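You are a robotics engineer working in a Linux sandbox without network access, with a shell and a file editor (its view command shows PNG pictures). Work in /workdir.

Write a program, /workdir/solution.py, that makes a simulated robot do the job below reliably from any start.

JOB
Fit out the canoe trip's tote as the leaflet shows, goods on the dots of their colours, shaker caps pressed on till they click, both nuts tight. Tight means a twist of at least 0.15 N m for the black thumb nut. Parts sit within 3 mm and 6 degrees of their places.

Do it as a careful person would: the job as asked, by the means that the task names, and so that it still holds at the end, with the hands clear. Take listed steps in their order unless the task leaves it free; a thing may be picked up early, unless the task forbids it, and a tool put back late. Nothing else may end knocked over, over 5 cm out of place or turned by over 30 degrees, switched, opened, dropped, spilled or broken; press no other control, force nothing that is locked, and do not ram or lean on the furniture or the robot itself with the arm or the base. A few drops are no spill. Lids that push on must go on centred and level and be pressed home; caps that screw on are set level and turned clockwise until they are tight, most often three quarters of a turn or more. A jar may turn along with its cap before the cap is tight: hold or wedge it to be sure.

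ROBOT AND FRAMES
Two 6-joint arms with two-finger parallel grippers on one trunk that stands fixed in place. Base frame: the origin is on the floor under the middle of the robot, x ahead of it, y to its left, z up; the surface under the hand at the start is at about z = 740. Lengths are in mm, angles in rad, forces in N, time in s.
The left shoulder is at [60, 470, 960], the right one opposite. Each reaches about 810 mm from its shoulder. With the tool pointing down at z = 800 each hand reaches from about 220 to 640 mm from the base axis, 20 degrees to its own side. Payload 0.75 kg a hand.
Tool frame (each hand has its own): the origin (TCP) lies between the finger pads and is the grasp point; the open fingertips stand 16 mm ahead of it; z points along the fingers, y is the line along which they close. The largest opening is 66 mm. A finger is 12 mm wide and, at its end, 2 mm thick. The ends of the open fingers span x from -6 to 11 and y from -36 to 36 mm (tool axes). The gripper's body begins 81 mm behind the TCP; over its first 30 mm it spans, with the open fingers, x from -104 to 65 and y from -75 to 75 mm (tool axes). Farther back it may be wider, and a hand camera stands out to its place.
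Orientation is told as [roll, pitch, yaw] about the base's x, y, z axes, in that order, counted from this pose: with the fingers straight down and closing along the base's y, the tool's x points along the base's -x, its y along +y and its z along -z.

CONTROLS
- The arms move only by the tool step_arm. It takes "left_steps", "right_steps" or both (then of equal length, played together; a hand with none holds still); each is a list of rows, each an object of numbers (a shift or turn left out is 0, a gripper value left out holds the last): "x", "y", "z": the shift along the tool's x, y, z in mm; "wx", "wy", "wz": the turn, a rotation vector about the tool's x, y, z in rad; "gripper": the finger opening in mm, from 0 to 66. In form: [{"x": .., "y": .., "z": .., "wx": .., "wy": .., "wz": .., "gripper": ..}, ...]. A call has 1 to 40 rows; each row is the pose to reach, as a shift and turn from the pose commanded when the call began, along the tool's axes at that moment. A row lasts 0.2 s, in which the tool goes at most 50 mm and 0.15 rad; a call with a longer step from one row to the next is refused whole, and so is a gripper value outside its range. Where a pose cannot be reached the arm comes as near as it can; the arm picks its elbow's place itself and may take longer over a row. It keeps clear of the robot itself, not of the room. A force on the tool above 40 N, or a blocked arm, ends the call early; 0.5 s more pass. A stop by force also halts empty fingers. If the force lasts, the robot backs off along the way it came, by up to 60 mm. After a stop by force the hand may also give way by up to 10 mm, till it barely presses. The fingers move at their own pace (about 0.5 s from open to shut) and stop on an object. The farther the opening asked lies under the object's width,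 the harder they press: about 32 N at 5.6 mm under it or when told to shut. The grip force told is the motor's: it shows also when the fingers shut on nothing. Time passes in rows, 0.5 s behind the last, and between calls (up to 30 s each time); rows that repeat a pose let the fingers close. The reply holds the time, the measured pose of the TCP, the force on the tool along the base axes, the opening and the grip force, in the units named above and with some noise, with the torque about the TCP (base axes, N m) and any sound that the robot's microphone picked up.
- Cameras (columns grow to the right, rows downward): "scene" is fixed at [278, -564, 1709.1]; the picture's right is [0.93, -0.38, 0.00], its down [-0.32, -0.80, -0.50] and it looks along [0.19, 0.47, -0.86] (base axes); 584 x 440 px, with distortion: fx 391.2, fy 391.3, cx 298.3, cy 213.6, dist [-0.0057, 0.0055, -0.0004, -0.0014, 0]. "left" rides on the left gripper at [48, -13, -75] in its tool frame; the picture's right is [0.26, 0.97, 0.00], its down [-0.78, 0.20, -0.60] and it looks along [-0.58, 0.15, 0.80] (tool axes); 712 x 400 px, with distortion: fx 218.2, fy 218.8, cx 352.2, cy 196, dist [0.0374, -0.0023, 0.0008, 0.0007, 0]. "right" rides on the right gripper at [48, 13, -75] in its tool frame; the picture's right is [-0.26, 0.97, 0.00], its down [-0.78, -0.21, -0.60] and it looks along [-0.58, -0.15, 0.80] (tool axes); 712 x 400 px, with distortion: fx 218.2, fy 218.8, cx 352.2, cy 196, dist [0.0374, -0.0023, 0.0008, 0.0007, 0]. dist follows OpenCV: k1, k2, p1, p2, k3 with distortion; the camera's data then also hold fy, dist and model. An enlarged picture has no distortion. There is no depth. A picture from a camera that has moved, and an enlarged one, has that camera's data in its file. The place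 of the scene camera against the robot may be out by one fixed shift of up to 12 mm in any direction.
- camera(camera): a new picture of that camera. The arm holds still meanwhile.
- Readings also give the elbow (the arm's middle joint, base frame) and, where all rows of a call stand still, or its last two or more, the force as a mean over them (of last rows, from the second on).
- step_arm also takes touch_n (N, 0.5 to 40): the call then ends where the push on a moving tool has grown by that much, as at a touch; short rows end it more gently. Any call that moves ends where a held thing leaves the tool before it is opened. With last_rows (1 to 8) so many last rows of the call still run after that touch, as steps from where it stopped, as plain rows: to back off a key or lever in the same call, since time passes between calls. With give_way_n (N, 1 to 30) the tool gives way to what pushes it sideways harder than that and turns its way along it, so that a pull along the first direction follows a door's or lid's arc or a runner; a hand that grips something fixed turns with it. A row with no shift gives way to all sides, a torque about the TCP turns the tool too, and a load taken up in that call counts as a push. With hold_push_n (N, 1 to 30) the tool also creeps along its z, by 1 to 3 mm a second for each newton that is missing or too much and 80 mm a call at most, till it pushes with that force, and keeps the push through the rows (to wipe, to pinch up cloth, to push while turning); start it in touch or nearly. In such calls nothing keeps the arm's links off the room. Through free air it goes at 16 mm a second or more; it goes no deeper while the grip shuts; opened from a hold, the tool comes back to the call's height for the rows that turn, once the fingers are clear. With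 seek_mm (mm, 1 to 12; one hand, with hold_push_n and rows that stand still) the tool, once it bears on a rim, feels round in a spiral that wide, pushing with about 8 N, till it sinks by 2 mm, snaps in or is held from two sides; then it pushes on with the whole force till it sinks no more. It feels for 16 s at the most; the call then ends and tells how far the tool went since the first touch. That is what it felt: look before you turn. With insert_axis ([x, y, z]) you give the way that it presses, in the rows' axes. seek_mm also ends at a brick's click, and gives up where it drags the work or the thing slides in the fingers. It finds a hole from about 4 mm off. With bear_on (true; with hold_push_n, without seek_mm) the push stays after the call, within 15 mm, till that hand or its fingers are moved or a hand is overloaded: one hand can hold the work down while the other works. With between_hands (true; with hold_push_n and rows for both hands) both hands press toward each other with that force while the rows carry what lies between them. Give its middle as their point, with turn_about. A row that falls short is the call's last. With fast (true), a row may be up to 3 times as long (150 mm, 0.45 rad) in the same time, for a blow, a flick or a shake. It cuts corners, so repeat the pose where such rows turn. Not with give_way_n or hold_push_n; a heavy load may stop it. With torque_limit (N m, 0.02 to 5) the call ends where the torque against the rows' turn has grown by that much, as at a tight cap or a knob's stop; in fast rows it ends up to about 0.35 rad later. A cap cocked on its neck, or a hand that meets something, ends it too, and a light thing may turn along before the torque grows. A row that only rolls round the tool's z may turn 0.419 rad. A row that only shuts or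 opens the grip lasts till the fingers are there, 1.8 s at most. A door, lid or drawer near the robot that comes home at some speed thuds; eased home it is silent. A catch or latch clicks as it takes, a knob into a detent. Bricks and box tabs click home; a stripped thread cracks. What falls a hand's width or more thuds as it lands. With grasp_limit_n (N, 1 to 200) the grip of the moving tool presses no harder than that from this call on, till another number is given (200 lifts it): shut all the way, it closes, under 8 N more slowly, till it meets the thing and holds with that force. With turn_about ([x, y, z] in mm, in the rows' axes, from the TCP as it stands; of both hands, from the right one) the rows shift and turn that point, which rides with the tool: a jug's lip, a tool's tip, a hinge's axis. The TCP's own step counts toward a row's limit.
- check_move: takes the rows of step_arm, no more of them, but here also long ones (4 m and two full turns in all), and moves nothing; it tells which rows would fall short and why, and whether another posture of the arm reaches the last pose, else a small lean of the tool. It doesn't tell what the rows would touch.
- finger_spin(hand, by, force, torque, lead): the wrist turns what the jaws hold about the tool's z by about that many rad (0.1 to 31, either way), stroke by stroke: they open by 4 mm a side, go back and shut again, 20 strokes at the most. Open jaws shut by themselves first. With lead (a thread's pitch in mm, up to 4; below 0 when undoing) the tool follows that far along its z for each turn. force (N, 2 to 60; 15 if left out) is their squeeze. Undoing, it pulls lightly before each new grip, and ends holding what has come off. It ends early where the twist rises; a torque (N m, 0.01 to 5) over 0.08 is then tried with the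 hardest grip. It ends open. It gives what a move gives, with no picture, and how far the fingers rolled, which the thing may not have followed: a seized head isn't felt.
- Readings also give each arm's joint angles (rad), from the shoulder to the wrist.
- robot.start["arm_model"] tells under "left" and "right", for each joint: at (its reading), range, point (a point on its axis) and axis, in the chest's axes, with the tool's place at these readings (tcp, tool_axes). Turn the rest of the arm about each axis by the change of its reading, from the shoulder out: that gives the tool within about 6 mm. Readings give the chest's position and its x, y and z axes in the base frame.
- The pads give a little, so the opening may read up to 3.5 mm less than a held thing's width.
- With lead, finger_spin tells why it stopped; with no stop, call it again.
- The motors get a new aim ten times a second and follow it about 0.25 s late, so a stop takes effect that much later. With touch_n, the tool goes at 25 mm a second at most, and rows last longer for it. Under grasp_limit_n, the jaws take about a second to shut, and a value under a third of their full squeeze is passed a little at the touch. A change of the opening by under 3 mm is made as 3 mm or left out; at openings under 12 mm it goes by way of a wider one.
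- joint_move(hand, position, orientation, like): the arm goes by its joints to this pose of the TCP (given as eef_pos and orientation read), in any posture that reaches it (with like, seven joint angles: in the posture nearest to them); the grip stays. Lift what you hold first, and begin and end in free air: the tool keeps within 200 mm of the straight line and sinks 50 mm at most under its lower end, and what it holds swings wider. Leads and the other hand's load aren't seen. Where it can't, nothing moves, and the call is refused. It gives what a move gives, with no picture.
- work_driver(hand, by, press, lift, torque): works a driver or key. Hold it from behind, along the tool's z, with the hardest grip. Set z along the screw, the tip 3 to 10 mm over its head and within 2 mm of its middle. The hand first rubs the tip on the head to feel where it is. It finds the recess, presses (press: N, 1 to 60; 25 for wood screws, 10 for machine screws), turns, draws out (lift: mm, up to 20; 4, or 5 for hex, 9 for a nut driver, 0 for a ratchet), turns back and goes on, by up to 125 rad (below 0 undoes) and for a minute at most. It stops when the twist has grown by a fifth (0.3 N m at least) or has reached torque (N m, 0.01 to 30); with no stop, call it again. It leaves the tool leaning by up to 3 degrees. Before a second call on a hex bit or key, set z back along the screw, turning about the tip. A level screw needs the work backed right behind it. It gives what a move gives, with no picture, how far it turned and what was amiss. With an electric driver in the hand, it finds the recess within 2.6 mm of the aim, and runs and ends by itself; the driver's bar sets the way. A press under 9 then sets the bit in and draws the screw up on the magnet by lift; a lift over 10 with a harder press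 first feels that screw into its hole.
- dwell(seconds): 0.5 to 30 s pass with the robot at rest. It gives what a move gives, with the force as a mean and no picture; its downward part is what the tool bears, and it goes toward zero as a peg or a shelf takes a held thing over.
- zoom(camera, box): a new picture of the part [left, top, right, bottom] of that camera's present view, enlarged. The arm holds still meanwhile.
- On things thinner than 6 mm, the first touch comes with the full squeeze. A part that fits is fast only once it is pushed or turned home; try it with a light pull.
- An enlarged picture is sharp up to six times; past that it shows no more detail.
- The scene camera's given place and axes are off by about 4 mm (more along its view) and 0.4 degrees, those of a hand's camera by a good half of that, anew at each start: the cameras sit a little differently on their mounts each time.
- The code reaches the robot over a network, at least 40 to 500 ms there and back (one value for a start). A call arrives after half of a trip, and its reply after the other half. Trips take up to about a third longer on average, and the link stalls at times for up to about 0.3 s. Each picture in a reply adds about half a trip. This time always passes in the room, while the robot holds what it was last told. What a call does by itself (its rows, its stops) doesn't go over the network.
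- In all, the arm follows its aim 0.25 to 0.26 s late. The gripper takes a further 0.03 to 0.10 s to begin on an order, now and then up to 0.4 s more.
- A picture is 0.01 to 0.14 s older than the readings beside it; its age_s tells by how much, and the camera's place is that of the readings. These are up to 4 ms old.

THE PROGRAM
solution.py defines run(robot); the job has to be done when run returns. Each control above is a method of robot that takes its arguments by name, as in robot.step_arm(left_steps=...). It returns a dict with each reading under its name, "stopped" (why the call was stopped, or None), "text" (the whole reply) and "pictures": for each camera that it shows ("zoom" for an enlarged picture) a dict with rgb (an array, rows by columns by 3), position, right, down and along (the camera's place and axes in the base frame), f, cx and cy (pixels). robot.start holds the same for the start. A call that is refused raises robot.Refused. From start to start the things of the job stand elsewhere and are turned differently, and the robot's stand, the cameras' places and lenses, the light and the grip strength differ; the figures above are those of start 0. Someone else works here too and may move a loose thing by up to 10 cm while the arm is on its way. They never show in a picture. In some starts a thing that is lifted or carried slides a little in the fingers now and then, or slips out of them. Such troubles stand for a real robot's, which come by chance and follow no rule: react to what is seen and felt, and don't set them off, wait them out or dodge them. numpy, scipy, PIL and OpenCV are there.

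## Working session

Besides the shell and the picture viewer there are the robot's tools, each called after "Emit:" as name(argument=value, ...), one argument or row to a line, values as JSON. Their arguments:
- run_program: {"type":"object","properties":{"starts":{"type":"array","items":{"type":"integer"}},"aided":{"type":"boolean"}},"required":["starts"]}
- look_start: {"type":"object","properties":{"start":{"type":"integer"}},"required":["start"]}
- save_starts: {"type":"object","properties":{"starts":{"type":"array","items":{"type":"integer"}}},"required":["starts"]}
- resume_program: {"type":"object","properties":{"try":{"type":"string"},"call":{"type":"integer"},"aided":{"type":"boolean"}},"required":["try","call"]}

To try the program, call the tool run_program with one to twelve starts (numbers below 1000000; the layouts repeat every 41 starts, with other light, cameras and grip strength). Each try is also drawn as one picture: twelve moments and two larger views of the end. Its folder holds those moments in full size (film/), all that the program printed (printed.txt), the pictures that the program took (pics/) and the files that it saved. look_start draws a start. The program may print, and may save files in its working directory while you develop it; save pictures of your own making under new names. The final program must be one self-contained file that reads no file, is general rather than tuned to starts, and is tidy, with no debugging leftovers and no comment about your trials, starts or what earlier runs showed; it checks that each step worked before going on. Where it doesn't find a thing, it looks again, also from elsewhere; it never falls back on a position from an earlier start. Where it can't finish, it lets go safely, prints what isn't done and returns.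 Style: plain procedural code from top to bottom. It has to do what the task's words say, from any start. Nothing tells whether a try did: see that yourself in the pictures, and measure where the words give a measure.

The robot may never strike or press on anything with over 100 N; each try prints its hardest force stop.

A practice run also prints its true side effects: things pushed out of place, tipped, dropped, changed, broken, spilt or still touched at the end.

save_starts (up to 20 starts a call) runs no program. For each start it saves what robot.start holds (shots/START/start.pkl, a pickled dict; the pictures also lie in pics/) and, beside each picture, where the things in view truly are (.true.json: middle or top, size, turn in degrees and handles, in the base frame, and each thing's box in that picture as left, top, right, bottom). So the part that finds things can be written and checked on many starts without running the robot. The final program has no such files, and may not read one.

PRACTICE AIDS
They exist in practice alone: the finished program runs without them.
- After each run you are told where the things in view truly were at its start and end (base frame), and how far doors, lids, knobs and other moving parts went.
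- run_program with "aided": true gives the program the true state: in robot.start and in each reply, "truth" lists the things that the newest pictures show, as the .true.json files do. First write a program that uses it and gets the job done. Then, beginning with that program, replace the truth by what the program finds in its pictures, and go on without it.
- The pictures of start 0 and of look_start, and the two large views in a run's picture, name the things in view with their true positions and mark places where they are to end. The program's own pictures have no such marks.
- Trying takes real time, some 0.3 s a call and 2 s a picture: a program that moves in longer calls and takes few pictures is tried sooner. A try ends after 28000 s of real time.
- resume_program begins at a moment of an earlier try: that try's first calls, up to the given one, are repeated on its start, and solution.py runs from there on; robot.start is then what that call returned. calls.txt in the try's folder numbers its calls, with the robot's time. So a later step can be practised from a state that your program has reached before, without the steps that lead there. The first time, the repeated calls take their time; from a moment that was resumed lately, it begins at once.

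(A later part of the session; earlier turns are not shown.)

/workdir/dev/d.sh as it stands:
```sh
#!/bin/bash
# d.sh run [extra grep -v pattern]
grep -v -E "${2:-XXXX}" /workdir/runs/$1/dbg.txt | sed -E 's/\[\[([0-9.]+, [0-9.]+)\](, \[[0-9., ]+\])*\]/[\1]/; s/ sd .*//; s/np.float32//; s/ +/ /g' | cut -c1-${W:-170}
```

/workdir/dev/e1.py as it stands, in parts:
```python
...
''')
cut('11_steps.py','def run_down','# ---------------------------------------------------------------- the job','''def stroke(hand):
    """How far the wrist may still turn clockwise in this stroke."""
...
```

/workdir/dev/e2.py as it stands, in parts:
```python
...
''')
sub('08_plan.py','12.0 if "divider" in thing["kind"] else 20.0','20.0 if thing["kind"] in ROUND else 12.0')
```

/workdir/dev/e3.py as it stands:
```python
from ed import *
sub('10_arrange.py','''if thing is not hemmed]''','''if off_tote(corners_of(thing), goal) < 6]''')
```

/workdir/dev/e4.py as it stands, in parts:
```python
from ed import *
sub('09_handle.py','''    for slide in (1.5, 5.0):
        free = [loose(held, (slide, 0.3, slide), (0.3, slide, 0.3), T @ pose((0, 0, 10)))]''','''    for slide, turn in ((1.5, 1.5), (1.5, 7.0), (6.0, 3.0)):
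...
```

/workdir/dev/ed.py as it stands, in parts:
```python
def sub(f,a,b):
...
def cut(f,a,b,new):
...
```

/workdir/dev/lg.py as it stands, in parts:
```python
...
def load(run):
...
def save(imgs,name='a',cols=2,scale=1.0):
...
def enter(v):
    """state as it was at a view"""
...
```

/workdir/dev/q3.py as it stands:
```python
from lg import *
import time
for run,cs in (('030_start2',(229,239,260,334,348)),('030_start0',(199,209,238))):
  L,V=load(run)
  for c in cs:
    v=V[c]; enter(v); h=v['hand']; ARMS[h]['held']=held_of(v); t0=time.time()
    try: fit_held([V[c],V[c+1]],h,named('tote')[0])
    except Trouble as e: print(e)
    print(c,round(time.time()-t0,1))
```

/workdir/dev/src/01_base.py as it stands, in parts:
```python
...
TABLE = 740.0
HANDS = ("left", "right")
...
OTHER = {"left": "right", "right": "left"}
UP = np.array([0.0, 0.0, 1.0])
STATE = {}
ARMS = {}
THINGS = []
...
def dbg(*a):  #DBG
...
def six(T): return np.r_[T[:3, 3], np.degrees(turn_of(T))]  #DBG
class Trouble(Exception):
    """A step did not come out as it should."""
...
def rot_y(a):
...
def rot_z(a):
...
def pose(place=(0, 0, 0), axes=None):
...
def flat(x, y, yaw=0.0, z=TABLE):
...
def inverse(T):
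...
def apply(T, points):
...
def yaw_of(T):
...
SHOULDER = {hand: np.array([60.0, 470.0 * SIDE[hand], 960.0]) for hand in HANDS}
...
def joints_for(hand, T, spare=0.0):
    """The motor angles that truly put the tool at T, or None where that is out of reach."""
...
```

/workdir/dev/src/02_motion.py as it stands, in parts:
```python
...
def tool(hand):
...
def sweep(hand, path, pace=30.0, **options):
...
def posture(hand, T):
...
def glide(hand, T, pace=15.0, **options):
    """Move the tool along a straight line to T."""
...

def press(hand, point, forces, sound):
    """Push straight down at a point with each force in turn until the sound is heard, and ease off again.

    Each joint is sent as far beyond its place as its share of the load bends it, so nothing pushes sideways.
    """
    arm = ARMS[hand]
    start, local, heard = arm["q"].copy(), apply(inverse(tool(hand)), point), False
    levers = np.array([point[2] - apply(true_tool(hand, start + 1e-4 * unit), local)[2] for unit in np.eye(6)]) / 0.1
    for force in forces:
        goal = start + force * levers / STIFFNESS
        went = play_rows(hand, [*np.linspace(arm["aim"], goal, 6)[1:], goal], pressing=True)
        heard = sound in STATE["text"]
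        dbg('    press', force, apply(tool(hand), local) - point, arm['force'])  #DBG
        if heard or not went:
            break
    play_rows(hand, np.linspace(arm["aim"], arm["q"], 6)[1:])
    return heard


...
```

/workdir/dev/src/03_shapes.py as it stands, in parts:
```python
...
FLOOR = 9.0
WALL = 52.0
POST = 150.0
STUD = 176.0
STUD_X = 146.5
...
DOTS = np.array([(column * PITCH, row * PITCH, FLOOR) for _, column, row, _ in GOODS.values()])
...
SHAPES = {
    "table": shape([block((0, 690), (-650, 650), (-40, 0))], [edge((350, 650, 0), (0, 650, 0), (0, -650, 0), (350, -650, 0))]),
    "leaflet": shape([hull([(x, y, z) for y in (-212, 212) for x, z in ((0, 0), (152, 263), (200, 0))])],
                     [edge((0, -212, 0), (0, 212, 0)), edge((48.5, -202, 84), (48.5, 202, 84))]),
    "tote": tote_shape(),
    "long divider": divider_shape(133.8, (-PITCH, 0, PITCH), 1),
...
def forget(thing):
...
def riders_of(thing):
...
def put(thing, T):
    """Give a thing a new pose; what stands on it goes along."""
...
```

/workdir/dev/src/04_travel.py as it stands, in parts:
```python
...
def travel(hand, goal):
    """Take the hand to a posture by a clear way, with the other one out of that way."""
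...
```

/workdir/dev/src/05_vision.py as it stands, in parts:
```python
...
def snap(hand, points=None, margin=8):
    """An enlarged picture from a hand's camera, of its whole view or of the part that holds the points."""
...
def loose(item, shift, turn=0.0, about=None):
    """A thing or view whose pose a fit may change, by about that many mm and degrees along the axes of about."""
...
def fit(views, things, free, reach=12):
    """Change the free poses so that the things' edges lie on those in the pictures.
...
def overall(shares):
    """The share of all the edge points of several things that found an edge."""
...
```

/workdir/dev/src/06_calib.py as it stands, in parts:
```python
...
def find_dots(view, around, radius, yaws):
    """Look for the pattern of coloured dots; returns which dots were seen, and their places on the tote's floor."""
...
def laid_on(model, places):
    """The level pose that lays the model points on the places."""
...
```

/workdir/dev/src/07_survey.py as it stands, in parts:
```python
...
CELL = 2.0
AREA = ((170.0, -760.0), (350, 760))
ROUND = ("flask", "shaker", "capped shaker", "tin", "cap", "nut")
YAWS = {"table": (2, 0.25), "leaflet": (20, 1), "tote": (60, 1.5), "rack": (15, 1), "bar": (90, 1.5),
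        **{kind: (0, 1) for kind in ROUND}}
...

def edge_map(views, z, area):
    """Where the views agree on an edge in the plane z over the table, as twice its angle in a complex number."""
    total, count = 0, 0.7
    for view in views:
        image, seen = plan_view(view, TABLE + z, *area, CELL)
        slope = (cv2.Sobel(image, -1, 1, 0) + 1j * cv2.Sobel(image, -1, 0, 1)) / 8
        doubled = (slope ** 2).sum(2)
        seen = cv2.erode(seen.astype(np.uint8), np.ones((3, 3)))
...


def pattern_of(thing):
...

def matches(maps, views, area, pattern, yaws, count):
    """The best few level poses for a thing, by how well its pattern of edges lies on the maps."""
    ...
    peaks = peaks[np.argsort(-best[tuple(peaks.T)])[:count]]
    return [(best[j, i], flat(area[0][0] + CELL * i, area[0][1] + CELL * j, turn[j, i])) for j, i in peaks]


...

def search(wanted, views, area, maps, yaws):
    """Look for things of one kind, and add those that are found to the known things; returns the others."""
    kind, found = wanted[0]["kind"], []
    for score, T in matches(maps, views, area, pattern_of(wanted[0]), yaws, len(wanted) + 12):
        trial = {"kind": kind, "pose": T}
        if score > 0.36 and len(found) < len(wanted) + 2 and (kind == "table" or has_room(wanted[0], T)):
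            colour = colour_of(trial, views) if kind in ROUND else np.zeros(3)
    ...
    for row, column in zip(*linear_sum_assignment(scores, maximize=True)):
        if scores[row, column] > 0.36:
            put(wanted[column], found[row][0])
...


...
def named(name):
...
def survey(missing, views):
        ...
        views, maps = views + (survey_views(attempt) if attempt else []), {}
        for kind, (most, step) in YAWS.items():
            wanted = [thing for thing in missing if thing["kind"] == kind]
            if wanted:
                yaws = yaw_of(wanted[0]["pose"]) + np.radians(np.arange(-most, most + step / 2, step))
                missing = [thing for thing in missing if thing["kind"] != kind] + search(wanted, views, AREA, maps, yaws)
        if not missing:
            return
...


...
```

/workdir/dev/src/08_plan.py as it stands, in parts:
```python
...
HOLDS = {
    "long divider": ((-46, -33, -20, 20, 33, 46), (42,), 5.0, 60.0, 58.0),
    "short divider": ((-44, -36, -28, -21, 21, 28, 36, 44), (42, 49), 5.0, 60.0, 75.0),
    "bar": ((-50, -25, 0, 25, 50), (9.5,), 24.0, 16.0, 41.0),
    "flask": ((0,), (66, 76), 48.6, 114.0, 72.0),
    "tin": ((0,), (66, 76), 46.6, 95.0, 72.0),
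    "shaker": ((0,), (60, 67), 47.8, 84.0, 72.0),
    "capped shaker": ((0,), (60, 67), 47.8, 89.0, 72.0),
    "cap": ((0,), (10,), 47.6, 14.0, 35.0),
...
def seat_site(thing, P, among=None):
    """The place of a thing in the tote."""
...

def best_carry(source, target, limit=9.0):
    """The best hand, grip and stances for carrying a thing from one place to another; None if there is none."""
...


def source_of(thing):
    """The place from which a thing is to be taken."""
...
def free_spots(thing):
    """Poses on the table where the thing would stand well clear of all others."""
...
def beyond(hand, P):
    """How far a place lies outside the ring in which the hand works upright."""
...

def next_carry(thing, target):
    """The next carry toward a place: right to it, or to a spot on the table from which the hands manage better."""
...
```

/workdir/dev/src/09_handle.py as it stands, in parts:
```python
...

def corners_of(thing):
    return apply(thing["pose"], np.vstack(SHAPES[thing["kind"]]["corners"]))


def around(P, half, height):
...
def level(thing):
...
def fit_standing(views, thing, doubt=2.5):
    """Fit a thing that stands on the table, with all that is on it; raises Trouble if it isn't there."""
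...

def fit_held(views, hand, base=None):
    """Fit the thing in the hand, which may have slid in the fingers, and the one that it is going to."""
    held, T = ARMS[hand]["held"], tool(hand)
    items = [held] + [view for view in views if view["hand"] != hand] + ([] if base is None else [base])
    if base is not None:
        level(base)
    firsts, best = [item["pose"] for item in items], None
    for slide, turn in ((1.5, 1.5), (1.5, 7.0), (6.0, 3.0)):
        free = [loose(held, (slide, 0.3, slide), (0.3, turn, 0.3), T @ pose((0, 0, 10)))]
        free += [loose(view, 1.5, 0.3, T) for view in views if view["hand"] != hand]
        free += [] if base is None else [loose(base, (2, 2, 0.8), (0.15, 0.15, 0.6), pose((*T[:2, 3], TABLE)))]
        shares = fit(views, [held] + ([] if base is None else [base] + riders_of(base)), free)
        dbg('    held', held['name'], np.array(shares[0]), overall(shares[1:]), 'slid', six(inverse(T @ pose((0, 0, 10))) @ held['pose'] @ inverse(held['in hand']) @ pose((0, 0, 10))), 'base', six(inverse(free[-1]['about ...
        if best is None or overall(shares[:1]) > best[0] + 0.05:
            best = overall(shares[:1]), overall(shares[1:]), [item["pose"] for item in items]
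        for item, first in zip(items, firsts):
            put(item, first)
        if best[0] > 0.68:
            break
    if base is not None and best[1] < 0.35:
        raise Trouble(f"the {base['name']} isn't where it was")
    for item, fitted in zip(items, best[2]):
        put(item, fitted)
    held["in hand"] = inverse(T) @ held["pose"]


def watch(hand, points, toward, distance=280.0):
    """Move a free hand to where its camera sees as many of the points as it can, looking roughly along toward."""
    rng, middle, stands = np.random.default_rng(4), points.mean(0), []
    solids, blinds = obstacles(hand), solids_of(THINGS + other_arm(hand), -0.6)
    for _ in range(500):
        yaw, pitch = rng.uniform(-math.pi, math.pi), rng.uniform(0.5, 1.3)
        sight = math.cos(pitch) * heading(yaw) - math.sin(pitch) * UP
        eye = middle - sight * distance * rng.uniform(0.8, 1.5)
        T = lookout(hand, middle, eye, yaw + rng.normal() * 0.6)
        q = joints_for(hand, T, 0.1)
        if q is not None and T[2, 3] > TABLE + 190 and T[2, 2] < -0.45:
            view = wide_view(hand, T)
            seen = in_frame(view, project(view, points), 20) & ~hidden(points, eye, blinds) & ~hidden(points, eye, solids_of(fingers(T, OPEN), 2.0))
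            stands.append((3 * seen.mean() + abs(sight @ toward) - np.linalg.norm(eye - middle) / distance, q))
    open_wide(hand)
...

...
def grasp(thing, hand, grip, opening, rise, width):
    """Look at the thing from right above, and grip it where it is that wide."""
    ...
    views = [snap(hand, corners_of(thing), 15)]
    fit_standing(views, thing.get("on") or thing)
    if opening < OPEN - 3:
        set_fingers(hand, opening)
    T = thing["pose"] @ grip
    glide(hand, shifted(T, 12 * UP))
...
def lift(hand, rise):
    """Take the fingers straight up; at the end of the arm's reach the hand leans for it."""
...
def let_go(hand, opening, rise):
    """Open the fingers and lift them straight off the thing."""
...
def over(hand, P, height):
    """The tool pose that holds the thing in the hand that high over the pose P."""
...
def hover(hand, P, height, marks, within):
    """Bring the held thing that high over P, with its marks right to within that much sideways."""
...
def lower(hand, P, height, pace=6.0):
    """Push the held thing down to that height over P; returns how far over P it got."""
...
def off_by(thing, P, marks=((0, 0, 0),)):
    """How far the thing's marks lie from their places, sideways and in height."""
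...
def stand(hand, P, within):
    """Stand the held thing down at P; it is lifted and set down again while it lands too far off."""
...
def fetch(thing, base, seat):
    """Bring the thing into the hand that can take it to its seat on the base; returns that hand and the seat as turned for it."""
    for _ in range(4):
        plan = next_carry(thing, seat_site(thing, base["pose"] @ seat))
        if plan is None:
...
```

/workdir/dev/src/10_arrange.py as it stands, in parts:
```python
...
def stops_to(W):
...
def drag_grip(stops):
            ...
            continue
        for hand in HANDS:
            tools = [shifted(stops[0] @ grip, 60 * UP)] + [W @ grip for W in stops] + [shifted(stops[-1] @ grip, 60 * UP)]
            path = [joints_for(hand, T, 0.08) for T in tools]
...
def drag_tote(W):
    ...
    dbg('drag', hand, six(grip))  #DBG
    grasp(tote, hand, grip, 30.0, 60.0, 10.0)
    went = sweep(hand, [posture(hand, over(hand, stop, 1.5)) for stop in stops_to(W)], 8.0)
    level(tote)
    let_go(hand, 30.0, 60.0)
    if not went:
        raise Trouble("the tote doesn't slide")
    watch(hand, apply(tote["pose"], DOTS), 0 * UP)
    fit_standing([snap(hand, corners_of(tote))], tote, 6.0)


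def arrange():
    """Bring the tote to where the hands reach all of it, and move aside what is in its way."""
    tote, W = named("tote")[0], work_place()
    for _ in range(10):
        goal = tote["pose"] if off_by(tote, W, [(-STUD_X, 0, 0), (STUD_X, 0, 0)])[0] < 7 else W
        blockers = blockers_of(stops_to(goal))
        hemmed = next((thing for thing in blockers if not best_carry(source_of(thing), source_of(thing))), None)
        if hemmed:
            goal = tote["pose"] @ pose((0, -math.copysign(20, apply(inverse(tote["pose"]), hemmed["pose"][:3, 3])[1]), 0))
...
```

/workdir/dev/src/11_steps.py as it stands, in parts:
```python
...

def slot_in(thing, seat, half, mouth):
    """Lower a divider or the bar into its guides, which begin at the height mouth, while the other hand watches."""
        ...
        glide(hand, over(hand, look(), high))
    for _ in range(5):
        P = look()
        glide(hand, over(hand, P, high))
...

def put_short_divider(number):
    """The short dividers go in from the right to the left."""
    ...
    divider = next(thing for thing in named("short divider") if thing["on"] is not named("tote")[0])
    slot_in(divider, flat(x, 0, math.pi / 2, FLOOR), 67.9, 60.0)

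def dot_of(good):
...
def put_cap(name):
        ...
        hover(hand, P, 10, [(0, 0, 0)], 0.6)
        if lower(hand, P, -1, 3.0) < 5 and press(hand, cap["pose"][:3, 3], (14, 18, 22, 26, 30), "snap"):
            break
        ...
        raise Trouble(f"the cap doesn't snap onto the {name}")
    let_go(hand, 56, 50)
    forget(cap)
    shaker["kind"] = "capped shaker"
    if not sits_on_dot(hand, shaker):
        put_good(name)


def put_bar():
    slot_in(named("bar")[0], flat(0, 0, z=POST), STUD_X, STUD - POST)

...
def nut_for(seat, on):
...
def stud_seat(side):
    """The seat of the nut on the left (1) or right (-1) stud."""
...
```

```bash
cd /workdir/dev && cat >> lg.py <<'E'
def state(path):
    arms,things=pickle.load(open('/workdir/runs/'+path+'.pkl','rb'))[:2]; ARMS.update(arms); THINGS[:]=things
def plot(extra=(),name='a'):
    im=np.full((750,1400,3),255,np.uint8); px=lambda p:(int(700-p[1]),int(900-p[0]))
    for t in [{'kind':'base','pose':np.eye(4)}]+THINGS+list(extra):
        for c in SHAPES[t['kind']]['corners']:
            h=cv2.convexHull(np.array([px(p) for p in apply(t['pose'],c)])); cv2.polylines(im,[h],True,t.get('col',(0,0,0)),1)
        if 'name' in t: cv2.putText(im,t['name'][:6],px(t['pose'][:3,3]),0,0.4,(0,0,255),1)
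    for h in HANDS: cv2.circle(im,px(SHOULDER[h]),585,(0,160,0),1)
    save([im],name,1,0.7)
E
cat > q4.py <<'E'
from lg import *
state('030_start0/trouble690'); tote=named('tote')[0]
nut=nut_for(stud_seat(-1),None); tg=seat_site(nut,tote['pose']@stud_seat(-1)); src=source_of(nut)
sh=lambda p: p and (p['hand'],round(p['cost'],2),round(np.degrees(p['lean'])))
print(six(nut['pose']),sh(best_carry(src,src)),sh(best_carry(tg,tg)))
plot([{'kind':'nut','pose':P,'col':(255,150,150)} for P in free_spots(nut)])
state('030_start3/trouble808'); tote=named('tote')[0]
cap=named('cap')[0]; s=named('chili shaker')[0]; tg=seat_site(cap,s['pose']@pose((0,0,76))); src=source_of(cap)
print(len(named('cap')),six(cap['pose']),sh(best_carry(src,src)),sh(best_carry(tg,tg)))
plot([{'kind':'nut','pose':P,'col':(255,150,150)} for P in free_spots(cap)],'b')
save([cv2.imread(f'/workdir/pics/{n}.png')[...,::-1] for n in 'ab'],'a',1)
E
python3 q4.py;  W=150 ./d.sh 030_start3 "dots|sight|calib" | grep -B8 "reach along" | sed -E 's/ base .*//'; ./d.sh 030_start3 | grep " plan " | cut -c1-90
```

```text
[ 5.64918842e+02  1.36298888e+02  7.40174881e+02 -2.72505187e-10
  8.83111423e-10 -6.78213955e-13] ('left', np.float64(0.12), 12) ('right', np.float64(0.67), 0)
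1 [ 4.29042606e+02 -4.85488053e+02  7.39909538e+02 -3.36816283e-10
  6.31620427e-10 -1.78248416e-12] ('right', np.float64(0.0), 0) ('left', np.float64(0.45), 0)
[282 569s] lower 8 [-1.59, -2.56, 33.06, -0.6, -0.28, -0.27] [-7.9, 7.1, 21.6]
[285 571s] held short divider [0.56, 366.0] 0.77 slid [-0.06, -0.07, -0.2, -0.27, -2.21, 0.07]
[285 571s] held short divider [0.83, 364.0] 0.76 slid [-0.17, 0.02, -0.44, -0.26, -2.99, -0.14]
[288 578s] settle left 2 0.56 [0.03, -0.14]
[289 580s] lower 48.0 [-0.36, 2.15, 46.84, 0.3, 0.23, -0.19] [-1.8, 2.0, -0.5]
[290 582s] lower 8 [-2.44, -1.23, 23.05, -0.26, -0.07, -0.24] [-4.9, 3.5, 15.5]
[293 584s] held short divider [0.28, 371.0] 0.81 slid [1.2, 0.05, 1.18, -0.01, -2.14, -0.38]
[293 584s] held short divider [0.86, 378.0] 0.81 slid [0.56, 0.01, -1.1, 0.06, -9.75, 0.07]
[293 584s] TROUBLE the left hand can't reach along its line [' ~~~~~^^^^^^^^^^^^^^^^^^^^^^^^^^^']
[225 451s] plan long divider left 0.1 -0.0 None [412.72, 39.74]
[260 519s] plan short divider left 0.23 6.0 None [414.47, -25.67]
[349 676s] plan short divider left 0.23 6.0 None [415.84, -26.99]
[378 739s] plan short divider left 0.12 -0.0 None [413.2, 39.53]
[405 794s] plan short divider left 0.21 -6.0 None [411.37, 104.96]
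[430 845s] plan syrup flask right 1.12 30.0 None [381.3, 5.38]
[452 892s] plan soap flask right 0.43 18.0 None [379.36, 71.13]
[473 937s] plan oil flask right 0.11 -0.0 None [383.25, -60.59]
[491 974s] plan match tin right 1.15 36.0 True [556.74, 23.08]
[504 1007s] plan match tin left 1.13 24.0 None [377.98, 137.22]
[526 1053s] plan pepper shaker right 0.63 12.0 None [447.89, 7.31]
[546 1094s] plan cinnamon shaker right 1.17 36.0 True [556.74, 23.08]
[559 1123s] plan cinnamon shaker left 0.95 24.0 None [445.12, 73.35]
[584 1178s] plan salt shaker right 0.45 -0.0 None [448.58, -59.23]
[604 1220s] plan chili shaker right 1.33 36.0 True [556.74, 23.08]
[616 1249s] plan chili shaker left 1.25 24.0 None [443.45, 139.16]
[643 1311s] plan cap right 0.45 12.0 None [448.18, 7.82]
[668 1364s] plan pepper shaker right 1.04 12.0 None [447.35, 7.38]
[701 1426s] plan cap right 1.09 -24.0 None [446.56, 73.47]
[723 1473s] plan cinnamon shaker left 0.69 6.0 None [445.45, 73.28]
[745 1519s] plan cap right 0.22 -0.0 None [449.13, -59.01]
[774 1580s] plan salt shaker left 1.38 30.0 True [556.9, 123.08]
[790 1619s] plan salt shaker left 1.54 -30.0 None [448.54, -58.34]
```

View /workdir/pics/a.png

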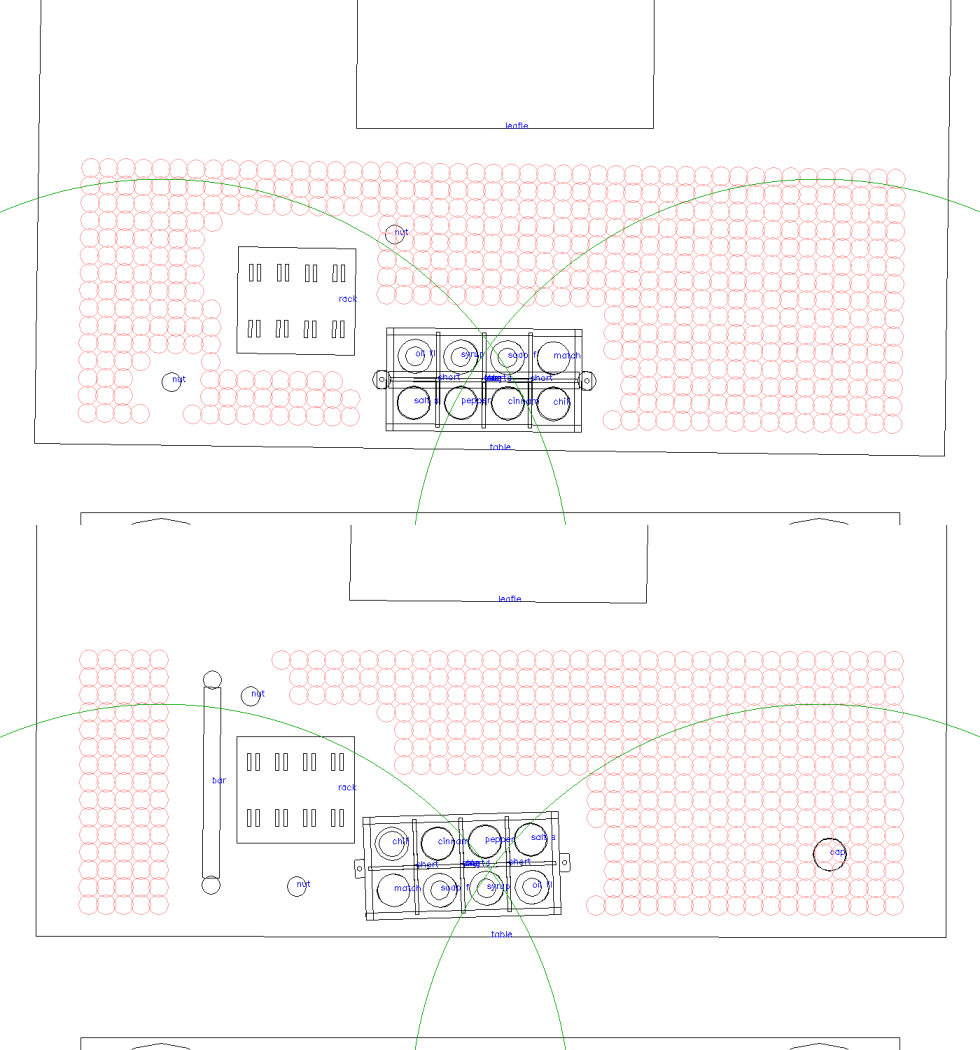

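```bash
cd /workdir/dev && for s in 3 0; do W=120 ./d.sh 030_start$s "dots|sight|calib|settle|fit |held|gripped|KEEP|search" | sed -E 's/ base .*//' | awk '/plan cap/{f=1} f' | grep -v TROUBLE| head -42; done
```

```text
[643 1311s] plan cap right 0.45 12.0 None [448.18, 7.82]
[653 1337s] upright pepper shaker 0.58 [0.44, -0.16, 0.15]
[661 1353s] lower -1 [0.77, 0.85, 0.69, 0.04, -0.36, -0.05] [0.3, 0.3, 2.1]
[662 1355s] press 14 [-0.3, -0.53, -1.48] [-1.9, -1.1, 14.7]
[663 1357s] !! right ['heard: snap']
[663 1357s] press 18 [-0.19, -0.94, -2.56] [-0.5, -0.7, 18.5]
[668 1364s] upright pepper shaker 0.81 [0.95, 0.77, -0.12]
[668 1364s] on dot pepper shaker 2.07
[668 1364s] plan pepper shaker right 1.04 12.0 None [447.35, 7.38]
[688 1402s] lower -2.5 [1.35, 0.57, 0.22, 0.02, -0.26, -0.05] [-1.8, -2.5, 1.6]
[693 1412s] lower -2.5 [1.55, 0.87, -0.19, 0.07, -0.38, -0.02] [1.1, -0.2, 2.6]
[697 1420s] lower -2.5 [-0.26, -0.67, 0.14, -0.14, -0.01, 0.14] [-2.0, -3.5, 2.6]
[701 1426s] upright pepper shaker 0.73 [-0.53, 0.04, -0.13]
[701 1426s] on dot pepper shaker 0.61
[701 1426s] plan cap right 1.09 -24.0 None [446.56, 73.47]
[709 1448s] upright cinnamon shaker 0.0 [0.0, 0.0, 0.0]
[716 1463s] lower -1 [-0.49, -0.69, 2.09, -0.0, 0.15, 0.07] [-0.5, -1.8, 1.1]
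[717 1465s] press 14 [-0.95, -0.63, -1.65] [1.9, 0.9, 16.6]
[718 1466s] !! right ['heard: snap']
[718 1466s] press 18 [-1.28, -1.27, -2.66] [1.3, -0.7, 19.0]
[723 1473s] upright cinnamon shaker 0.59 [1.77, 1.4, 0.05]
[723 1473s] on dot cinnamon shaker 3.25
[723 1473s] plan cinnamon shaker left 0.69 6.0 None [445.45, 73.28]
[741 1513s] lower -2.5 [-0.46, -0.98, 0.3, -0.22, -0.08, 0.2] [1.1, -0.8, 7.0]
[745 1519s] upright cinnamon shaker 0.65 [-0.11, 0.32, 0.24]
[745 1519s] on dot cinnamon shaker 1.32
[745 1519s] plan cap right 0.22 -0.0 None [449.13, -59.01]
[756 1547s] upright salt shaker 0.61 [-0.06, 0.18, 0.08]
[767 1570s] lower -1 [-0.13, 0.22, 0.19, -0.11, -0.08, 0.3] [-1.3, -2.4, 2.8]
[768 1572s] press 14 [0.44, 0.52, -0.85] [2.6, 1.6, 19.0]
[769 1574s] !! right ['heard: snap']
[769 1574s] press 18 [0.51, -0.24, -3.14] [3.8, 1.4, 19.5]
[774 1580s] upright salt shaker 0.8 [2.19, 1.2, 0.09]
[774 1580s] on dot salt shaker 2.57
[774 1580s] plan salt shaker left 1.38 30.0 True [556.9, 123.08]
[787 1614s] lower 8 [-0.44, -3.8, 8.08, -0.36, 0.13, 0.13] [1.3, -1.0, 0.8]
[788 1616s] lower -3 [1.11, -3.1, -0.01, -0.09, -0.22, -0.08] [-1.8, 1.9, 4.8]
[790 1619s] plan salt shaker left 1.54 -30.0 None [448.54, -58.34]
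[805 1652s] lower -2.5 [-0.42, -0.47, 1.24, 0.15, 0.51, 0.06] [-5.9, 6.0, 3.9]
[809 1659s] upright salt shaker 0.47 [0.56, 0.82, 0.05]
[809 1659s] on dot salt shaker 1.21
[563 1050s] plan cap right 0.22 -0.0 None [323.75, 39.35]
[571 1069s] upright pepper shaker 0.6 [-0.16, 0.08, -0.01]
[576 1078s] lower -1 [0.92, 0.03, 1.54, -0.15, -0.42, 0.11] [0.6, 0.4, 1.3]
[577 1080s] press 14 [-0.63, -0.53, -2.45] [-1.1, -3.6, 16.0]
[578 1081s] !! right ['heard: snap']
[578 1081s] press 18 [-0.4, -0.15, -3.56] [1.7, 3.1, 20.0]
[583 1088s] upright pepper shaker 0.77 [1.5, 4.93, 0.22]
[583 1088s] on dot pepper shaker 4.0
[583 1088s] plan pepper shaker left 0.75 12.0 None [324.49, 40.68]
[599 1118s] lower -2.5 [0.04, 0.24, -0.27, 0.02, 0.04, 0.3] [-0.9, -0.2, 6.8]
[603 1124s] upright pepper shaker 0.84 [0.88, 0.51, -0.36]
[603 1124s] on dot pepper shaker 0.33
[603 1124s] plan cap right 0.23 -0.0 None [322.83, -24.73]
[612 1146s] upright cinnamon shaker 0.53 [0.06, -0.46, 0.03]
[616 1153s] lower -1 [0.59, -0.17, -0.25, -0.25, -0.1, -0.03] [0.6, 0.5, 4.0]
[617 1155s] press 14 [-1.05, -0.14, -0.81] [1.7, 1.1, 15.3]
[618 1156s] !! right ['heard: snap']
[618 1156s] press 18 [-1.31, -0.29, -2.08] [2.4, 3.2, 18.2]
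[623 1163s] upright cinnamon shaker 0.72 [0.91, -0.63, 0.04]
[623 1163s] on dot cinnamon shaker 1.23
[623 1163s] plan cap right 0.73 -18.0 None [324.47, 106.52]
[633 1188s] upright salt shaker 0.81 [0.3, 0.07, 0.01]
[638 1198s] lower -1 [-0.22, -0.64, 2.48, -0.09, 0.35, 0.33] [-0.1, -1.1, 1.6]
[639 1200s] press 14 [-1.34, -0.71, -2.14] [3.7, 5.7, 16.4]
[640 1201s] !! right ['heard: snap']
[640 1201s] press 18 [-1.07, -0.98, -3.4] [3.2, 3.9, 19.9]
[645 1207s] upright salt shaker 0.81 [0.01, 1.67, 0.12]
[645 1207s] on dot salt shaker 1.55
[645 1207s] plan cap right 0.91 24.0 None [323.24, -90.91]
[655 1234s] upright chili shaker 0.68 [-0.57, -0.2, 0.61]
[659 1241s] lower -1 [0.71, 1.33, -0.34, 0.02, 0.23, 0.16] [-0.5, 0.5, 1.0]
[660 1243s] press 14 [-0.45, -1.39, -1.26] [2.9, 0.2, 14.9]
[661 1245s] !! right ['heard: snap']
[661 1245s] press 18 [-0.83, -1.49, -2.36] [3.3, 3.5, 19.3]
[666 1251s] upright chili shaker 0.76 [0.53, 0.1, 0.38]
[666 1251s] on dot chili shaker 0.48
[666 1251s] plan bar left 0.02 -0.0 None [357.53, 7.46]
[685 1292s] lower 14.0 [0.55, -0.02, 15.9, 0.12, -0.05, 0.2] [-0.5, 0.6, 2.4]
[686 1293s] lower 8 [0.57, -0.14, 8.99, 0.12, -0.05, 0.19] [0.6, -0.7, 0.5]
[687 1295s] lower -3 [0.75, -0.1, 0.52, 0.35, -0.16, 0.16] [1.9, -1.2, 7.7]
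[689 1295s] seated bar (np.float64(1.0372867048135033), np.float64(0.4288772129567633))
```

```bash
cd /workdir/dev && for s in 3 0; do W=130 ./d.sh 030_start$s "dots|sight|calib|settle|held|gripped|search|lower" | awk '/KEEP k0/{f=1} /KEEP k1/{f=0} f' ; done
```

```text
[90 160s] KEEP k0
[90 160s] work place 41 1.56 [406.7, 30.0] 90.0 False
[90 160s] aside bar left 0.03 [532.33, 398.12, 740.0, 0.0, 0.0, -0.09]
[92 179s] fit bar 0.85 221 moved [-0.51, -0.28, -0.03, -0.0, 0.02, -0.1]
[105 208s] drag left [93.5, 68.5, 50.0, -180.0, 0.0, 0.0]
[108 215s] fit tote 0.9 734 moved [0.29, 0.05, 0.26, 0.0, 0.19, -0.05]
[119 241s] fit tote 0.86 954 moved [10.34, -11.29, -0.21, -0.02, 0.05, 4.28]
[119 241s] drag left [-18.5, 68.5, 50.0, 0.0, 180.0, 0.0]
[121 246s] fit tote 0.84 518 moved [0.17, -0.47, -0.22, 0.03, -0.03, 0.09]
[132 267s] fit tote 0.86 961 moved [8.78, -6.22, -0.04, -0.06, 0.04, 2.02]
[132 267s] drag left [-18.5, 68.5, 50.0, 0.0, 180.0, 0.0]
[134 272s] fit tote 0.86 547 moved [0.48, -0.51, -0.25, 0.12, -0.01, -0.06]
[146 295s] fit tote 0.84 975 moved [9.71, -7.26, -0.07, -0.04, 0.06, 1.94]
[146 295s] drag left [-18.5, 68.5, 50.0, 0.0, 180.0, 0.0]
[148 300s] fit tote 0.86 524 moved [-0.05, -0.18, -0.32, 0.08, -0.02, 0.01]
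[160 323s] fit tote 0.83 984 moved [8.95, -7.87, -0.18, -0.1, 0.03, 1.82]
[160 323s] drag left [-18.5, 68.5, 50.0, 0.0, 180.0, 0.0]
[162 328s] fit tote 0.86 532 moved [0.62, 0.35, -0.18, 0.08, -0.02, -0.01]
[173 348s] fit tote 0.83 975 moved [8.51, -7.72, -0.11, -0.05, 0.02, 1.78]
[173 348s] drag left [-18.5, 68.5, 50.0, 0.0, 180.0, 0.0]
[175 353s] fit tote 0.86 525 moved [0.72, -0.26, -0.21, -0.03, -0.06, 0.15]
[186 374s] fit tote 0.86 951 moved [9.26, -7.64, -0.27, -0.02, 0.04, 1.63]
[186 374s] drag left [-18.5, 68.5, 50.0, 0.0, 180.0, 0.0]
[188 379s] fit tote 0.84 544 moved [0.35, -0.28, -0.31, 0.11, -0.01, 0.0]
[199 400s] fit tote 0.84 956 moved [9.2, -6.5, -0.1, -0.06, 0.03, 1.99]
[199 400s] drag left [-18.5, 68.5, 50.0, 0.0, 180.0, 0.0]
[201 405s] fit tote 0.86 537 moved [0.16, -0.48, -0.23, 0.09, -0.0, -0.03]
[212 425s] fit tote 0.84 976 moved [7.05, -5.93, -0.08, -0.06, 0.03, 1.63]
[212 425s] drag left [-18.5, 68.5, 50.0, 0.0, 180.0, 0.0]
[214 430s] fit tote 0.87 511 moved [0.23, -0.26, -0.16, -0.04, -0.05, 0.11]
[225 451s] fit tote 0.84 975 moved [9.09, -6.62, -0.15, -0.03, 0.04, 1.54]
[89 140s] KEEP k0
[89 140s] work place 90 1.35 [352.3, 10.0] -90.0 False
[89 140s] drag right [-18.5, -68.5, 50.0, 0.0, 180.0, 0.0]
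[91 160s] fit tote 0.87 613 moved [-0.66, -0.41, -0.21, -0.25, 0.06, 0.09]
[101 178s] fit tote 0.85 837 moved [-3.59, -10.03, -0.12, 0.1, -0.03, -0.52]
[101 178s] aside bar left 0.27 [507.75, 397.26, 740.0, 0.0, 0.0, -0.79]
[104 187s] fit bar 0.88 220 moved [-0.9, -0.36, -0.05, 0.04, 0.05, -0.06]
[118 215s] drag right [-18.5, -68.5, 50.0, 0.0, 180.0, 0.0]
[121 223s] fit tote 0.85 621 moved [-0.65, 0.06, -0.36, -0.2, 0.07, 0.1]
[132 245s] fit tote 0.91 1126 moved [6.43, 5.98, 0.06, -0.05, 0.02, 0.05]
[132 245s] drag left [-18.5, -68.5, 50.0, 0.0, 180.0, 0.0]
[136 255s] fit tote 0.89 685 moved [-0.4, -0.96, -0.06, -0.06, -0.05, -0.02]
[148 277s] fit tote 0.84 877 moved [1.12, -0.56, -0.58, 0.06, 0.0, -0.28]
```

```bash
cd /workdir/dev && cat > e5.py <<'E'
from ed import *
# survey: strict pass first
sub('07_survey.py','def search(wanted, views, area, maps, yaws):','def search(wanted, views, maps, yaws, least):')
sub('07_survey.py','matches(maps, views, area, pattern_of(wanted[0]), yaws, len(wanted) + 12)','matches(maps, views, pattern_of(wanted[0]), yaws, len(wanted) + 16)')
sub('07_survey.py','if score > 0.36 and','if score > least and')
sub('07_survey.py','if scores[row, column] > 0.36:','if scores[row, column] > least:')
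sub('07_survey.py','''        for kind, (most, step) in YAWS.items():
            wanted = [thing for thing in missing if thing["kind"] == kind]
            if wanted:
                yaws = yaw_of(wanted[0]["pose"]) + np.radians(np.arange(-most, most + step / 2, step))
                missing = [thing for thing in missing if thing["kind"] != kind] + search(wanted, views, AREA, maps, yaws)
''','''        for least in (0.52, 0.36):
            for kind, (most, step) in YAWS.items():
                wanted = [thing for thing in missing if thing["kind"] == kind]
                if wanted:
                    yaws = yaw_of(wanted[0]["pose"]) + np.radians(np.arange(-most, most + step / 2, step))
                    missing = [thing for thing in missing if thing["kind"] != kind] + search(wanted, views, maps, yaws, least)
''')
sub('07_survey.py','def edge_map(views, z, area):','def edge_map(views, z):')
sub('07_survey.py','TABLE + z, *area, CELL)','TABLE + z, CORNER, CELLS, CELL)')
sub('07_survey.py','def matches(maps, views, area, pattern, yaws, count):','def matches(maps, views, pattern, yaws, count):')
sub('07_survey.py','edge_map(views, z, area)','edge_map(views, z)')
sub('07_survey.py','flat(area[0][0] + CELL * i, area[0][1] + CELL * j,','flat(CORNER[0] + CELL * i, CORNER[1] + CELL * j,')
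sub('07_survey.py','AREA = ((170.0, -760.0), (350, 760))','CORNER = (170.0, -760.0)\nCELLS = (350, 760)')
# plan
sub('08_plan.py','"capped shaker": ((0,), (60, 67),','"capped shaker": ((0,), (60, 67, 80),')
sub('08_plan.py','def best_carry(source, target, limit=9.0):','def best_carry(source, target, limit=9.0, hands=HANDS):')
sub('08_plan.py','''        for hand in HANDS:
            if cost < limit and stances''','''        for hand in hands:
            if cost < limit and stances''')
cut('08_plan.py','def next_carry(',None,'''def relay(source, spots, target, hand, limit):
    """The best carry to one of the first spots from which the hand goes on to the target, or lifts the thing if there is none."""
    best, tried = None, []
    for P in spots:
        if len(tried) < 12 and all(np.linalg.norm(P[:3, 3] - other[:3, 3]) > 45 for other in tried):
            tried.append(P)
            spot = dict(source, pose=P, stances={})
            onward = best_carry(spot, target or spot, limit, [hand])
            there = onward and best_carry(source, spot, (limit - onward["cost"]) / 0.6)
            if there:
                limit, best = 0.6 * there["cost"] + onward["cost"], dict(there, relay=True)
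    return best


def next_carry(thing, target):
    """The next carry toward a place: right to it, or to a spot on the table from which the hands manage better."""
    source = source_of(thing)
    direct, first, second = best_carry(source, target), best_carry(source, source), best_carry(target, target)
    if thing["kind"] not in ROUND or not first or not second or direct and direct["cost"] < 0.6 * first["cost"] + second["cost"] + 1:
        return direct
    slack = beyond(first["hand"], source["pose"])
    spots = sorted(free_spots(thing), key=lambda P: 2 * beyond(second["hand"], P) + max(0.0, beyond(first["hand"], P) - slack)
                   + 0.1 * np.linalg.norm(P[:3, 3] - source["pose"][:3, 3]))
    shared = sorted(spots, key=lambda P: sum(beyond(hand, P) ** 2 for hand in HANDS))
    return (relay(source, spots, target, second["hand"], direct["cost"] - 0.8 if direct else 9.0) or direct
            or relay(source, shared, None, second["hand"], 9.0))


''')
# handle
cut('09_handle.py','def fit_held(','def watch(','''def fit_held(views, hand, base=None):
    """Fit the thing in the hand, which may have slid in the fingers, and the one that it is going to.

    Returns the share of the held thing's edges that were found.
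    """
    held, T = ARMS[hand]["held"], tool(hand)
    pinch, group = T @ pose((0, 0, 10)), [] if base is None else [base] + riders_of(base)
    first = held["pose"]

    def in_fingers():
        return loose(held, (1.5, 0.3, 1.5), (0.3, 1.5, 0.3), pinch)

    def fit_all():
        free = [in_fingers()] + [loose(view, 1.5, 0.3, T) for view in views if view["hand"] != hand]
        if base is not None:
            level(base)
            free.append(loose(base, (2, 2, 0.8), (0.15, 0.15, 0.6), pose((*T[:2, 3], TABLE))))
        shares = fit(views, [held] + group, free)
        dbg('    held', held['name'], np.array(shares[0]), overall(shares[1:]), 'slid', six(inverse(pinch) @ held['pose'] @ inverse(first) @ pinch), 'base', six(inverse(free[-1]['about']) @ free[-1]['item']['pose'] @ inverse(free[-1]['first']) @ free[-1]['about']))  #DBG
        if base is not None and overall(shares[1:]) < 0.4:
            put(base, free[-1]["first"])
            raise Trouble(f"the {base['name']} isn't where it was")
        return overall(shares[:1])

    share = fit_all()
    if share < 0.6 or len(views) > 1 and share < 0.75:
        tries = [(share + 0.08, held["pose"])]
        for x, z, turn in SLIDES:
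            held["pose"] = pinch @ pose((x, 0, z), rot_y(math.radians(turn))) @ inverse(pinch) @ first
            tries.append((overall(fit(views, [held], [in_fingers()])), held["pose"]))
        held["pose"] = max(tries, key=lambda entry: entry[0])[1]
        share = fit_all()
    held["in hand"] = inverse(T) @ held["pose"]
    return share


def check_held(views, hand, base):
    if fit_held(views, hand, base) < 0.4:
        raise Trouble(f"the {ARMS[hand]['held']['name']} doesn't show in the fingers")


''')
sub('09_handle.py','def corners_of(thing):','''SLIDES = ([(0, 0, turn) for turn in range(-28, 29, 4) if turn]
          + [(x, z, turn) for x in (-5, 0, 5) for z in (-4, 0, 4, 8) for turn in (-6, 0, 6) if x or z])


def corners_of(thing):''')
sub('09_handle.py','''    fit_standing(views, thing.get("on") or thing)
''','''    fit_standing(views, thing.get("on") or thing)
    if "divider" in thing["kind"]:
        fit(views, [thing], [loose(thing, (3, 0.3, 0.3))])
''')
sub('09_handle.py','for _ in range(4):\n        plan = next_carry','for _ in range(5):\n        plan = next_carry')
# drag
cut('10_arrange.py','    grasp(tote, hand, grip, 30.0','def arrange','''    grasp(tote, hand, grip, 30.0, 60.0, 10.0)
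    path = [posture(hand, over(hand, stop, 1.5)) for stop in stops_to(W)]
    went = sweep(hand, path, 8.0) and sweep(hand, path[-1:], 4.0) and sweep(hand, path[-1:], 4.0)
    level(tote)
    dbg('   dragged to', six(inverse(W) @ tote['pose']), ARMS[hand]['force'])  #DBG
    let_go(hand, 36.0, 60.0)
    if not went:
        raise Trouble("the tote doesn't slide")
    watch(hand, apply(tote["pose"], DOTS), 0 * UP)
    view = snap(hand, corners_of(tote))
    which, places = find_dots(view, tote["pose"][:3, 3], 50, yaw_of(tote["pose"]) + np.radians(range(-24, 25, 4)))
    if len(which) >= 4:
        tote["pose"] = laid_on(DOTS[which], places)
    fit_standing([view], tote)
    dbg('   is at', six(inverse(W) @ tote['pose']))  #DBG


''')
sub('10_arrange.py','(STUD_X, 0, 0)])[0] < 7 else W','(STUD_X, 0, 0)])[0] < 10 else W')
# steps
cut('11_steps.py','def slot_in(','def put_short_divider','''def enter(hand, P, mouth, ends):
    """Feed the held thing into guides that begin at the height mouth; returns whether it went in."""
    for _ in range(5):
        hover(hand, P, mouth + 3, ends, 0.6)
        if lower(hand, P, mouth - 7, 2.0) < mouth - 4.5:
            return True
    return False


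def slot_in(thing, seat, half, mouths):
    """Lower a divider or the bar into its guides, which begin at the heights mouths, while the other hand watches."""
    tote, (*_, width, top, high) = named("tote")[0], HOLDS[thing["kind"]]
    hand, seat = fetch(thing, tote, seat)
    P, ends = tote["pose"] @ seat, [(-half, 0, 0), (half, 0, 0)]
    turns = (0.3, -0.3, 0.0) if thing["kind"] == "long divider" else (0.0,)
    turn = next((turn for turn in turns if joints_for(hand, over(hand, P @ pose(axes=rot_z(turn)), high), -0.05) is not None), 0.0)
    travel(hand, posture(hand, over(hand, P @ pose(axes=rot_z(turn)), high)))
    marks = apply(P, [(x, 0, z) for x in np.linspace(-half - 10, half + 10, 5) for z in (mouths[-1] + 3, high + top)])
    watch(OTHER[hand], marks, P[:3, 1])

    def look():
        check_held([snap(hand, np.vstack([around(tote["pose"] @ seat, 70, 60), around(tote["pose"], 70, 60), corners_of(thing)])),
                    snap(OTHER[hand], marks, 25)], hand, tote)
        dbg('    at', off_by(thing, tote["pose"] @ seat, ends))  #DBG
        return tote["pose"] @ seat

    def slides_home():
        height = mouths[-1] - 7
        while height > 0 and off_by(thing, look(), ends)[1] < height + 4.5:
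            height = height - 13 if height > 16 else -3
            lower(hand, tote["pose"] @ seat, height, 2.0)
        if height < 0 and off_by(thing, tote["pose"] @ seat)[1] > 2:
            press(hand, apply(tool(hand), (0, 0, 10)), [10])
        return height < 0 and max(off_by(thing, look(), ends)) < 2.5

    if turn:
        glide(hand, over(hand, look(), high))
    for _ in range(6):
        glide(hand, over(hand, look(), high))
        if all(enter(hand, tote["pose"] @ seat, mouth, ends) for mouth in mouths) and slides_home():
            let_go(hand, width + 8, 40)
            thing.update(on=tote, pose=tote["pose"] @ seat)
            return
        lift(hand, high - off_by(thing, tote["pose"] @ seat)[1])
    raise Trouble(f"the {thing['name']} doesn't go in")


def put_long_divider():
    slot_in(named("long divider")[0], flat(0, 0, z=FLOOR), 133.8, [WALL - FLOOR])


''')
sub('11_steps.py','67.9, 60.0)','67.9, [60.0, WALL - FLOOR])')
sub('11_steps.py','STUD_X, STUD - POST)','STUD_X, [STUD - POST])')
s=open('src/11_steps.py').read().replace('fit_held(','check_held('); open('src/11_steps.py','w').write(s)
sub('02_motion.py','def press(hand, point, forces, sound):','def press(hand, point, forces):')
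sub('02_motion.py','until the sound is heard, and ease off again.','until a snap is heard, and ease off again.')
sub('02_motion.py','heard = sound in STATE["text"]','heard = "snap" in STATE["text"]')
sub('11_steps.py',', (14, 18, 22, 26, 30), "snap")',', (14, 18, 22, 26, 30))')
sub('11_steps.py','''    let_go(hand, 56, 50)
    forget(cap)
    shaker["kind"] = "capped shaker"
    if not sits_on_dot''','''    forget(cap)
    shaker.update({"kind": "capped shaker", "in hand": cap["in hand"] @ pose(-75 * UP), "home": (shaker["pose"], tote)})
    ARMS[hand]["held"] = shaker
    stand(hand, shaker_on_dot, 1.1)
    let_go(hand, 56, 50)
    if not sits_on_dot''')
sub('11_steps.py','    stand(hand, shaker_on_dot, 1.1)\n','    stand(hand, pose(apply(tote["pose"], dot_of(shaker)[:3, 3]), P[:3, :3]), 1.1)\n')
E
python3 e5.py && ./build.sh ulib.py && python3 q3.py | sed -E 's/ base .*//' && cat > q4.py <<'E'
from lg import *
import time
sh=lambda p: p and (p['hand'],round(p['cost'],2),round(np.degrees(p['lean'])),p.get('relay'),p['to']['pose'][:2,3].round())
def hops(t,mk):
    for k in range(5):
        t0=time.time(); p=next_carry(t,mk()); print(sh(p),round(time.time()-t0,1))
        if not p or not p.get('relay'): break
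        t['pose']=p['to']['pose']
state('030_start0/trouble690'); tote=named('tote')[0]
nut=nut_for(stud_seat(-1),None); hops(nut,lambda:seat_site(nut,tote['pose']@stud_seat(-1)))
state('030_start3/trouble808'); tote=named('tote')[0]
cap=named('cap')[0]; s=named('chili shaker')[0]; hops(cap,lambda:seat_site(cap,s['pose']@pose((0,0,76))))
E
python3 q4.py
```

```text
2227 ../solution.py
    held short divider [0.28, 451.0] 0.79 slid [0.3, -0.14, 1.28, -0.37, -0.57, -0.4]
    held short divider [0.89, 426.0] 0.81 slid [1.28, -0.09, -1.14, -0.42, -10.7, 0.11]
229 3.2
    held short divider [0.29, 450.0] 0.79 slid [0.01, 0.12, 0.37, 0.11, -1.12, -0.35]
    held short divider [0.89, 433.0] 0.8 slid [0.48, -0.03, -2.31, -0.03, -11.94, 0.66]
239 3.3
    held short divider [0.26, 448.0] 0.81 slid [0.46, 0.06, 0.38, 0.07, 0.24, -0.21]
    held short divider [0.89, 436.0] 0.82 slid [1.49, -0.29, -4.05, -0.27, -14.44, 1.16]
260 3.3
    held short divider [0.19, 414.0] 0.77 slid [0.39, 0.25, 0.01, -0.09, -0.88, -0.07]
    held short divider [0.9, 409.0] 0.81 slid [-5.64, 0.04, -7.19, -0.24, -11.42, 0.1]
334 3.3
    held short divider [0.21, 419.0] 0.77 slid [-0.11, 0.05, -0.37, -0.15, -0.7, -0.33]
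    held short divider [0.89, 419.0] 0.81 slid [-5.89, -0.25, -7.28, -0.37, -11.17, 0.13]
348 3.4
    held short divider [0.31, 348.0] 0.82 slid [-0.09, -0.12, 0.42, -0.34, -0.87, -0.24]
    held short divider [0.79, 350.0] 0.84 slid [1.5, 0.14, -0.44, -0.29, -9.15, -0.01]
199 2.5
    held short divider [0.25, 349.0] 0.81 slid [0.6, -0.05, 0.64, 0.12, 0.5, -0.23]
    held short divider [0.84, 350.0] 0.83 slid [1.64, 0.14, -1.68, 0.22, -11.98, 0.12]
209 2.5
    held short divider [0.25, 355.0] 0.71 slid [1.82, -0.08, -0.56, 0.15, 0.59, -0.17]
    held short divider [0.89, 354.0] 0.75 slid [1.2, 0.1, -3.57, 0.19, -18.17, 0.79]
238 2.3
('left', np.float64(0.83), 30, True, array([527.,  -3.])) 4.9
('right', np.float64(0.8), 30, True, array([ 573., -279.])) 3.0
('right', np.float64(0.34), 0, None, array([ 356., -138.])) 0.1
None 1.3
```

```bash
cd /workdir/dev && cat > q5.py <<'E'
from lg import *
state('030_start3/trouble808'); tote=named('tote')[0]
cap=named('cap')[0]; src=source_of(cap)
for x in range(720,520,-25):
    o=''
    for y in range(200,-201,-40):
        sp=dict(src,pose=flat(x,y),stances={})
        r=[best_carry(sp,sp,9,[h]) for h in HANDS]
        o+=' '+'/'.join('%3.0f'%np.degrees(p['lean']) if p else '  -' for p in r)+' '
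    print(x,o)
E
python3 q5.py
```

```text
720    -/  -    -/  -    -/  -    -/  -    -/  -    -/  -    -/  -    -/  -    -/  -    -/  -    -/  - 
695   42/  -    -/  -    -/  -    -/  -    -/  -    -/  -    -/  -    -/  -    -/  -    -/  -    -/ 42 
670   30/  -   36/  -    -/  -    -/  -    -/  -    -/  -    -/  -    -/  -    -/  -    -/ 36    -/ 30 
645   24/  -   30/  -   36/  -    -/  -    -/  -    -/  -    -/  -    -/  -    -/ 36    -/ 30    -/ 24 
620   18/  -   24/  -   30/  -   36/  -    -/  -    -/  -    -/  -    -/ 36    -/ 30    -/ 24    -/ 18 
595   12/  -   18/  -   24/  -   30/  -   42/  -    -/  -    -/ 42    -/ 30    -/ 24    -/ 12    -/ 12 
570  -18/  -   12/  -   18/  -   24/  -   42/  -    -/  -    -/  -    -/ 30    -/ 12    -/  6    -/  6 
545    -/  -  -12/  -   -6/  -    -/  -    -/  -    -/  -    -/  -    -/-42    -/ 12    -/ -0    -/ -0 
```

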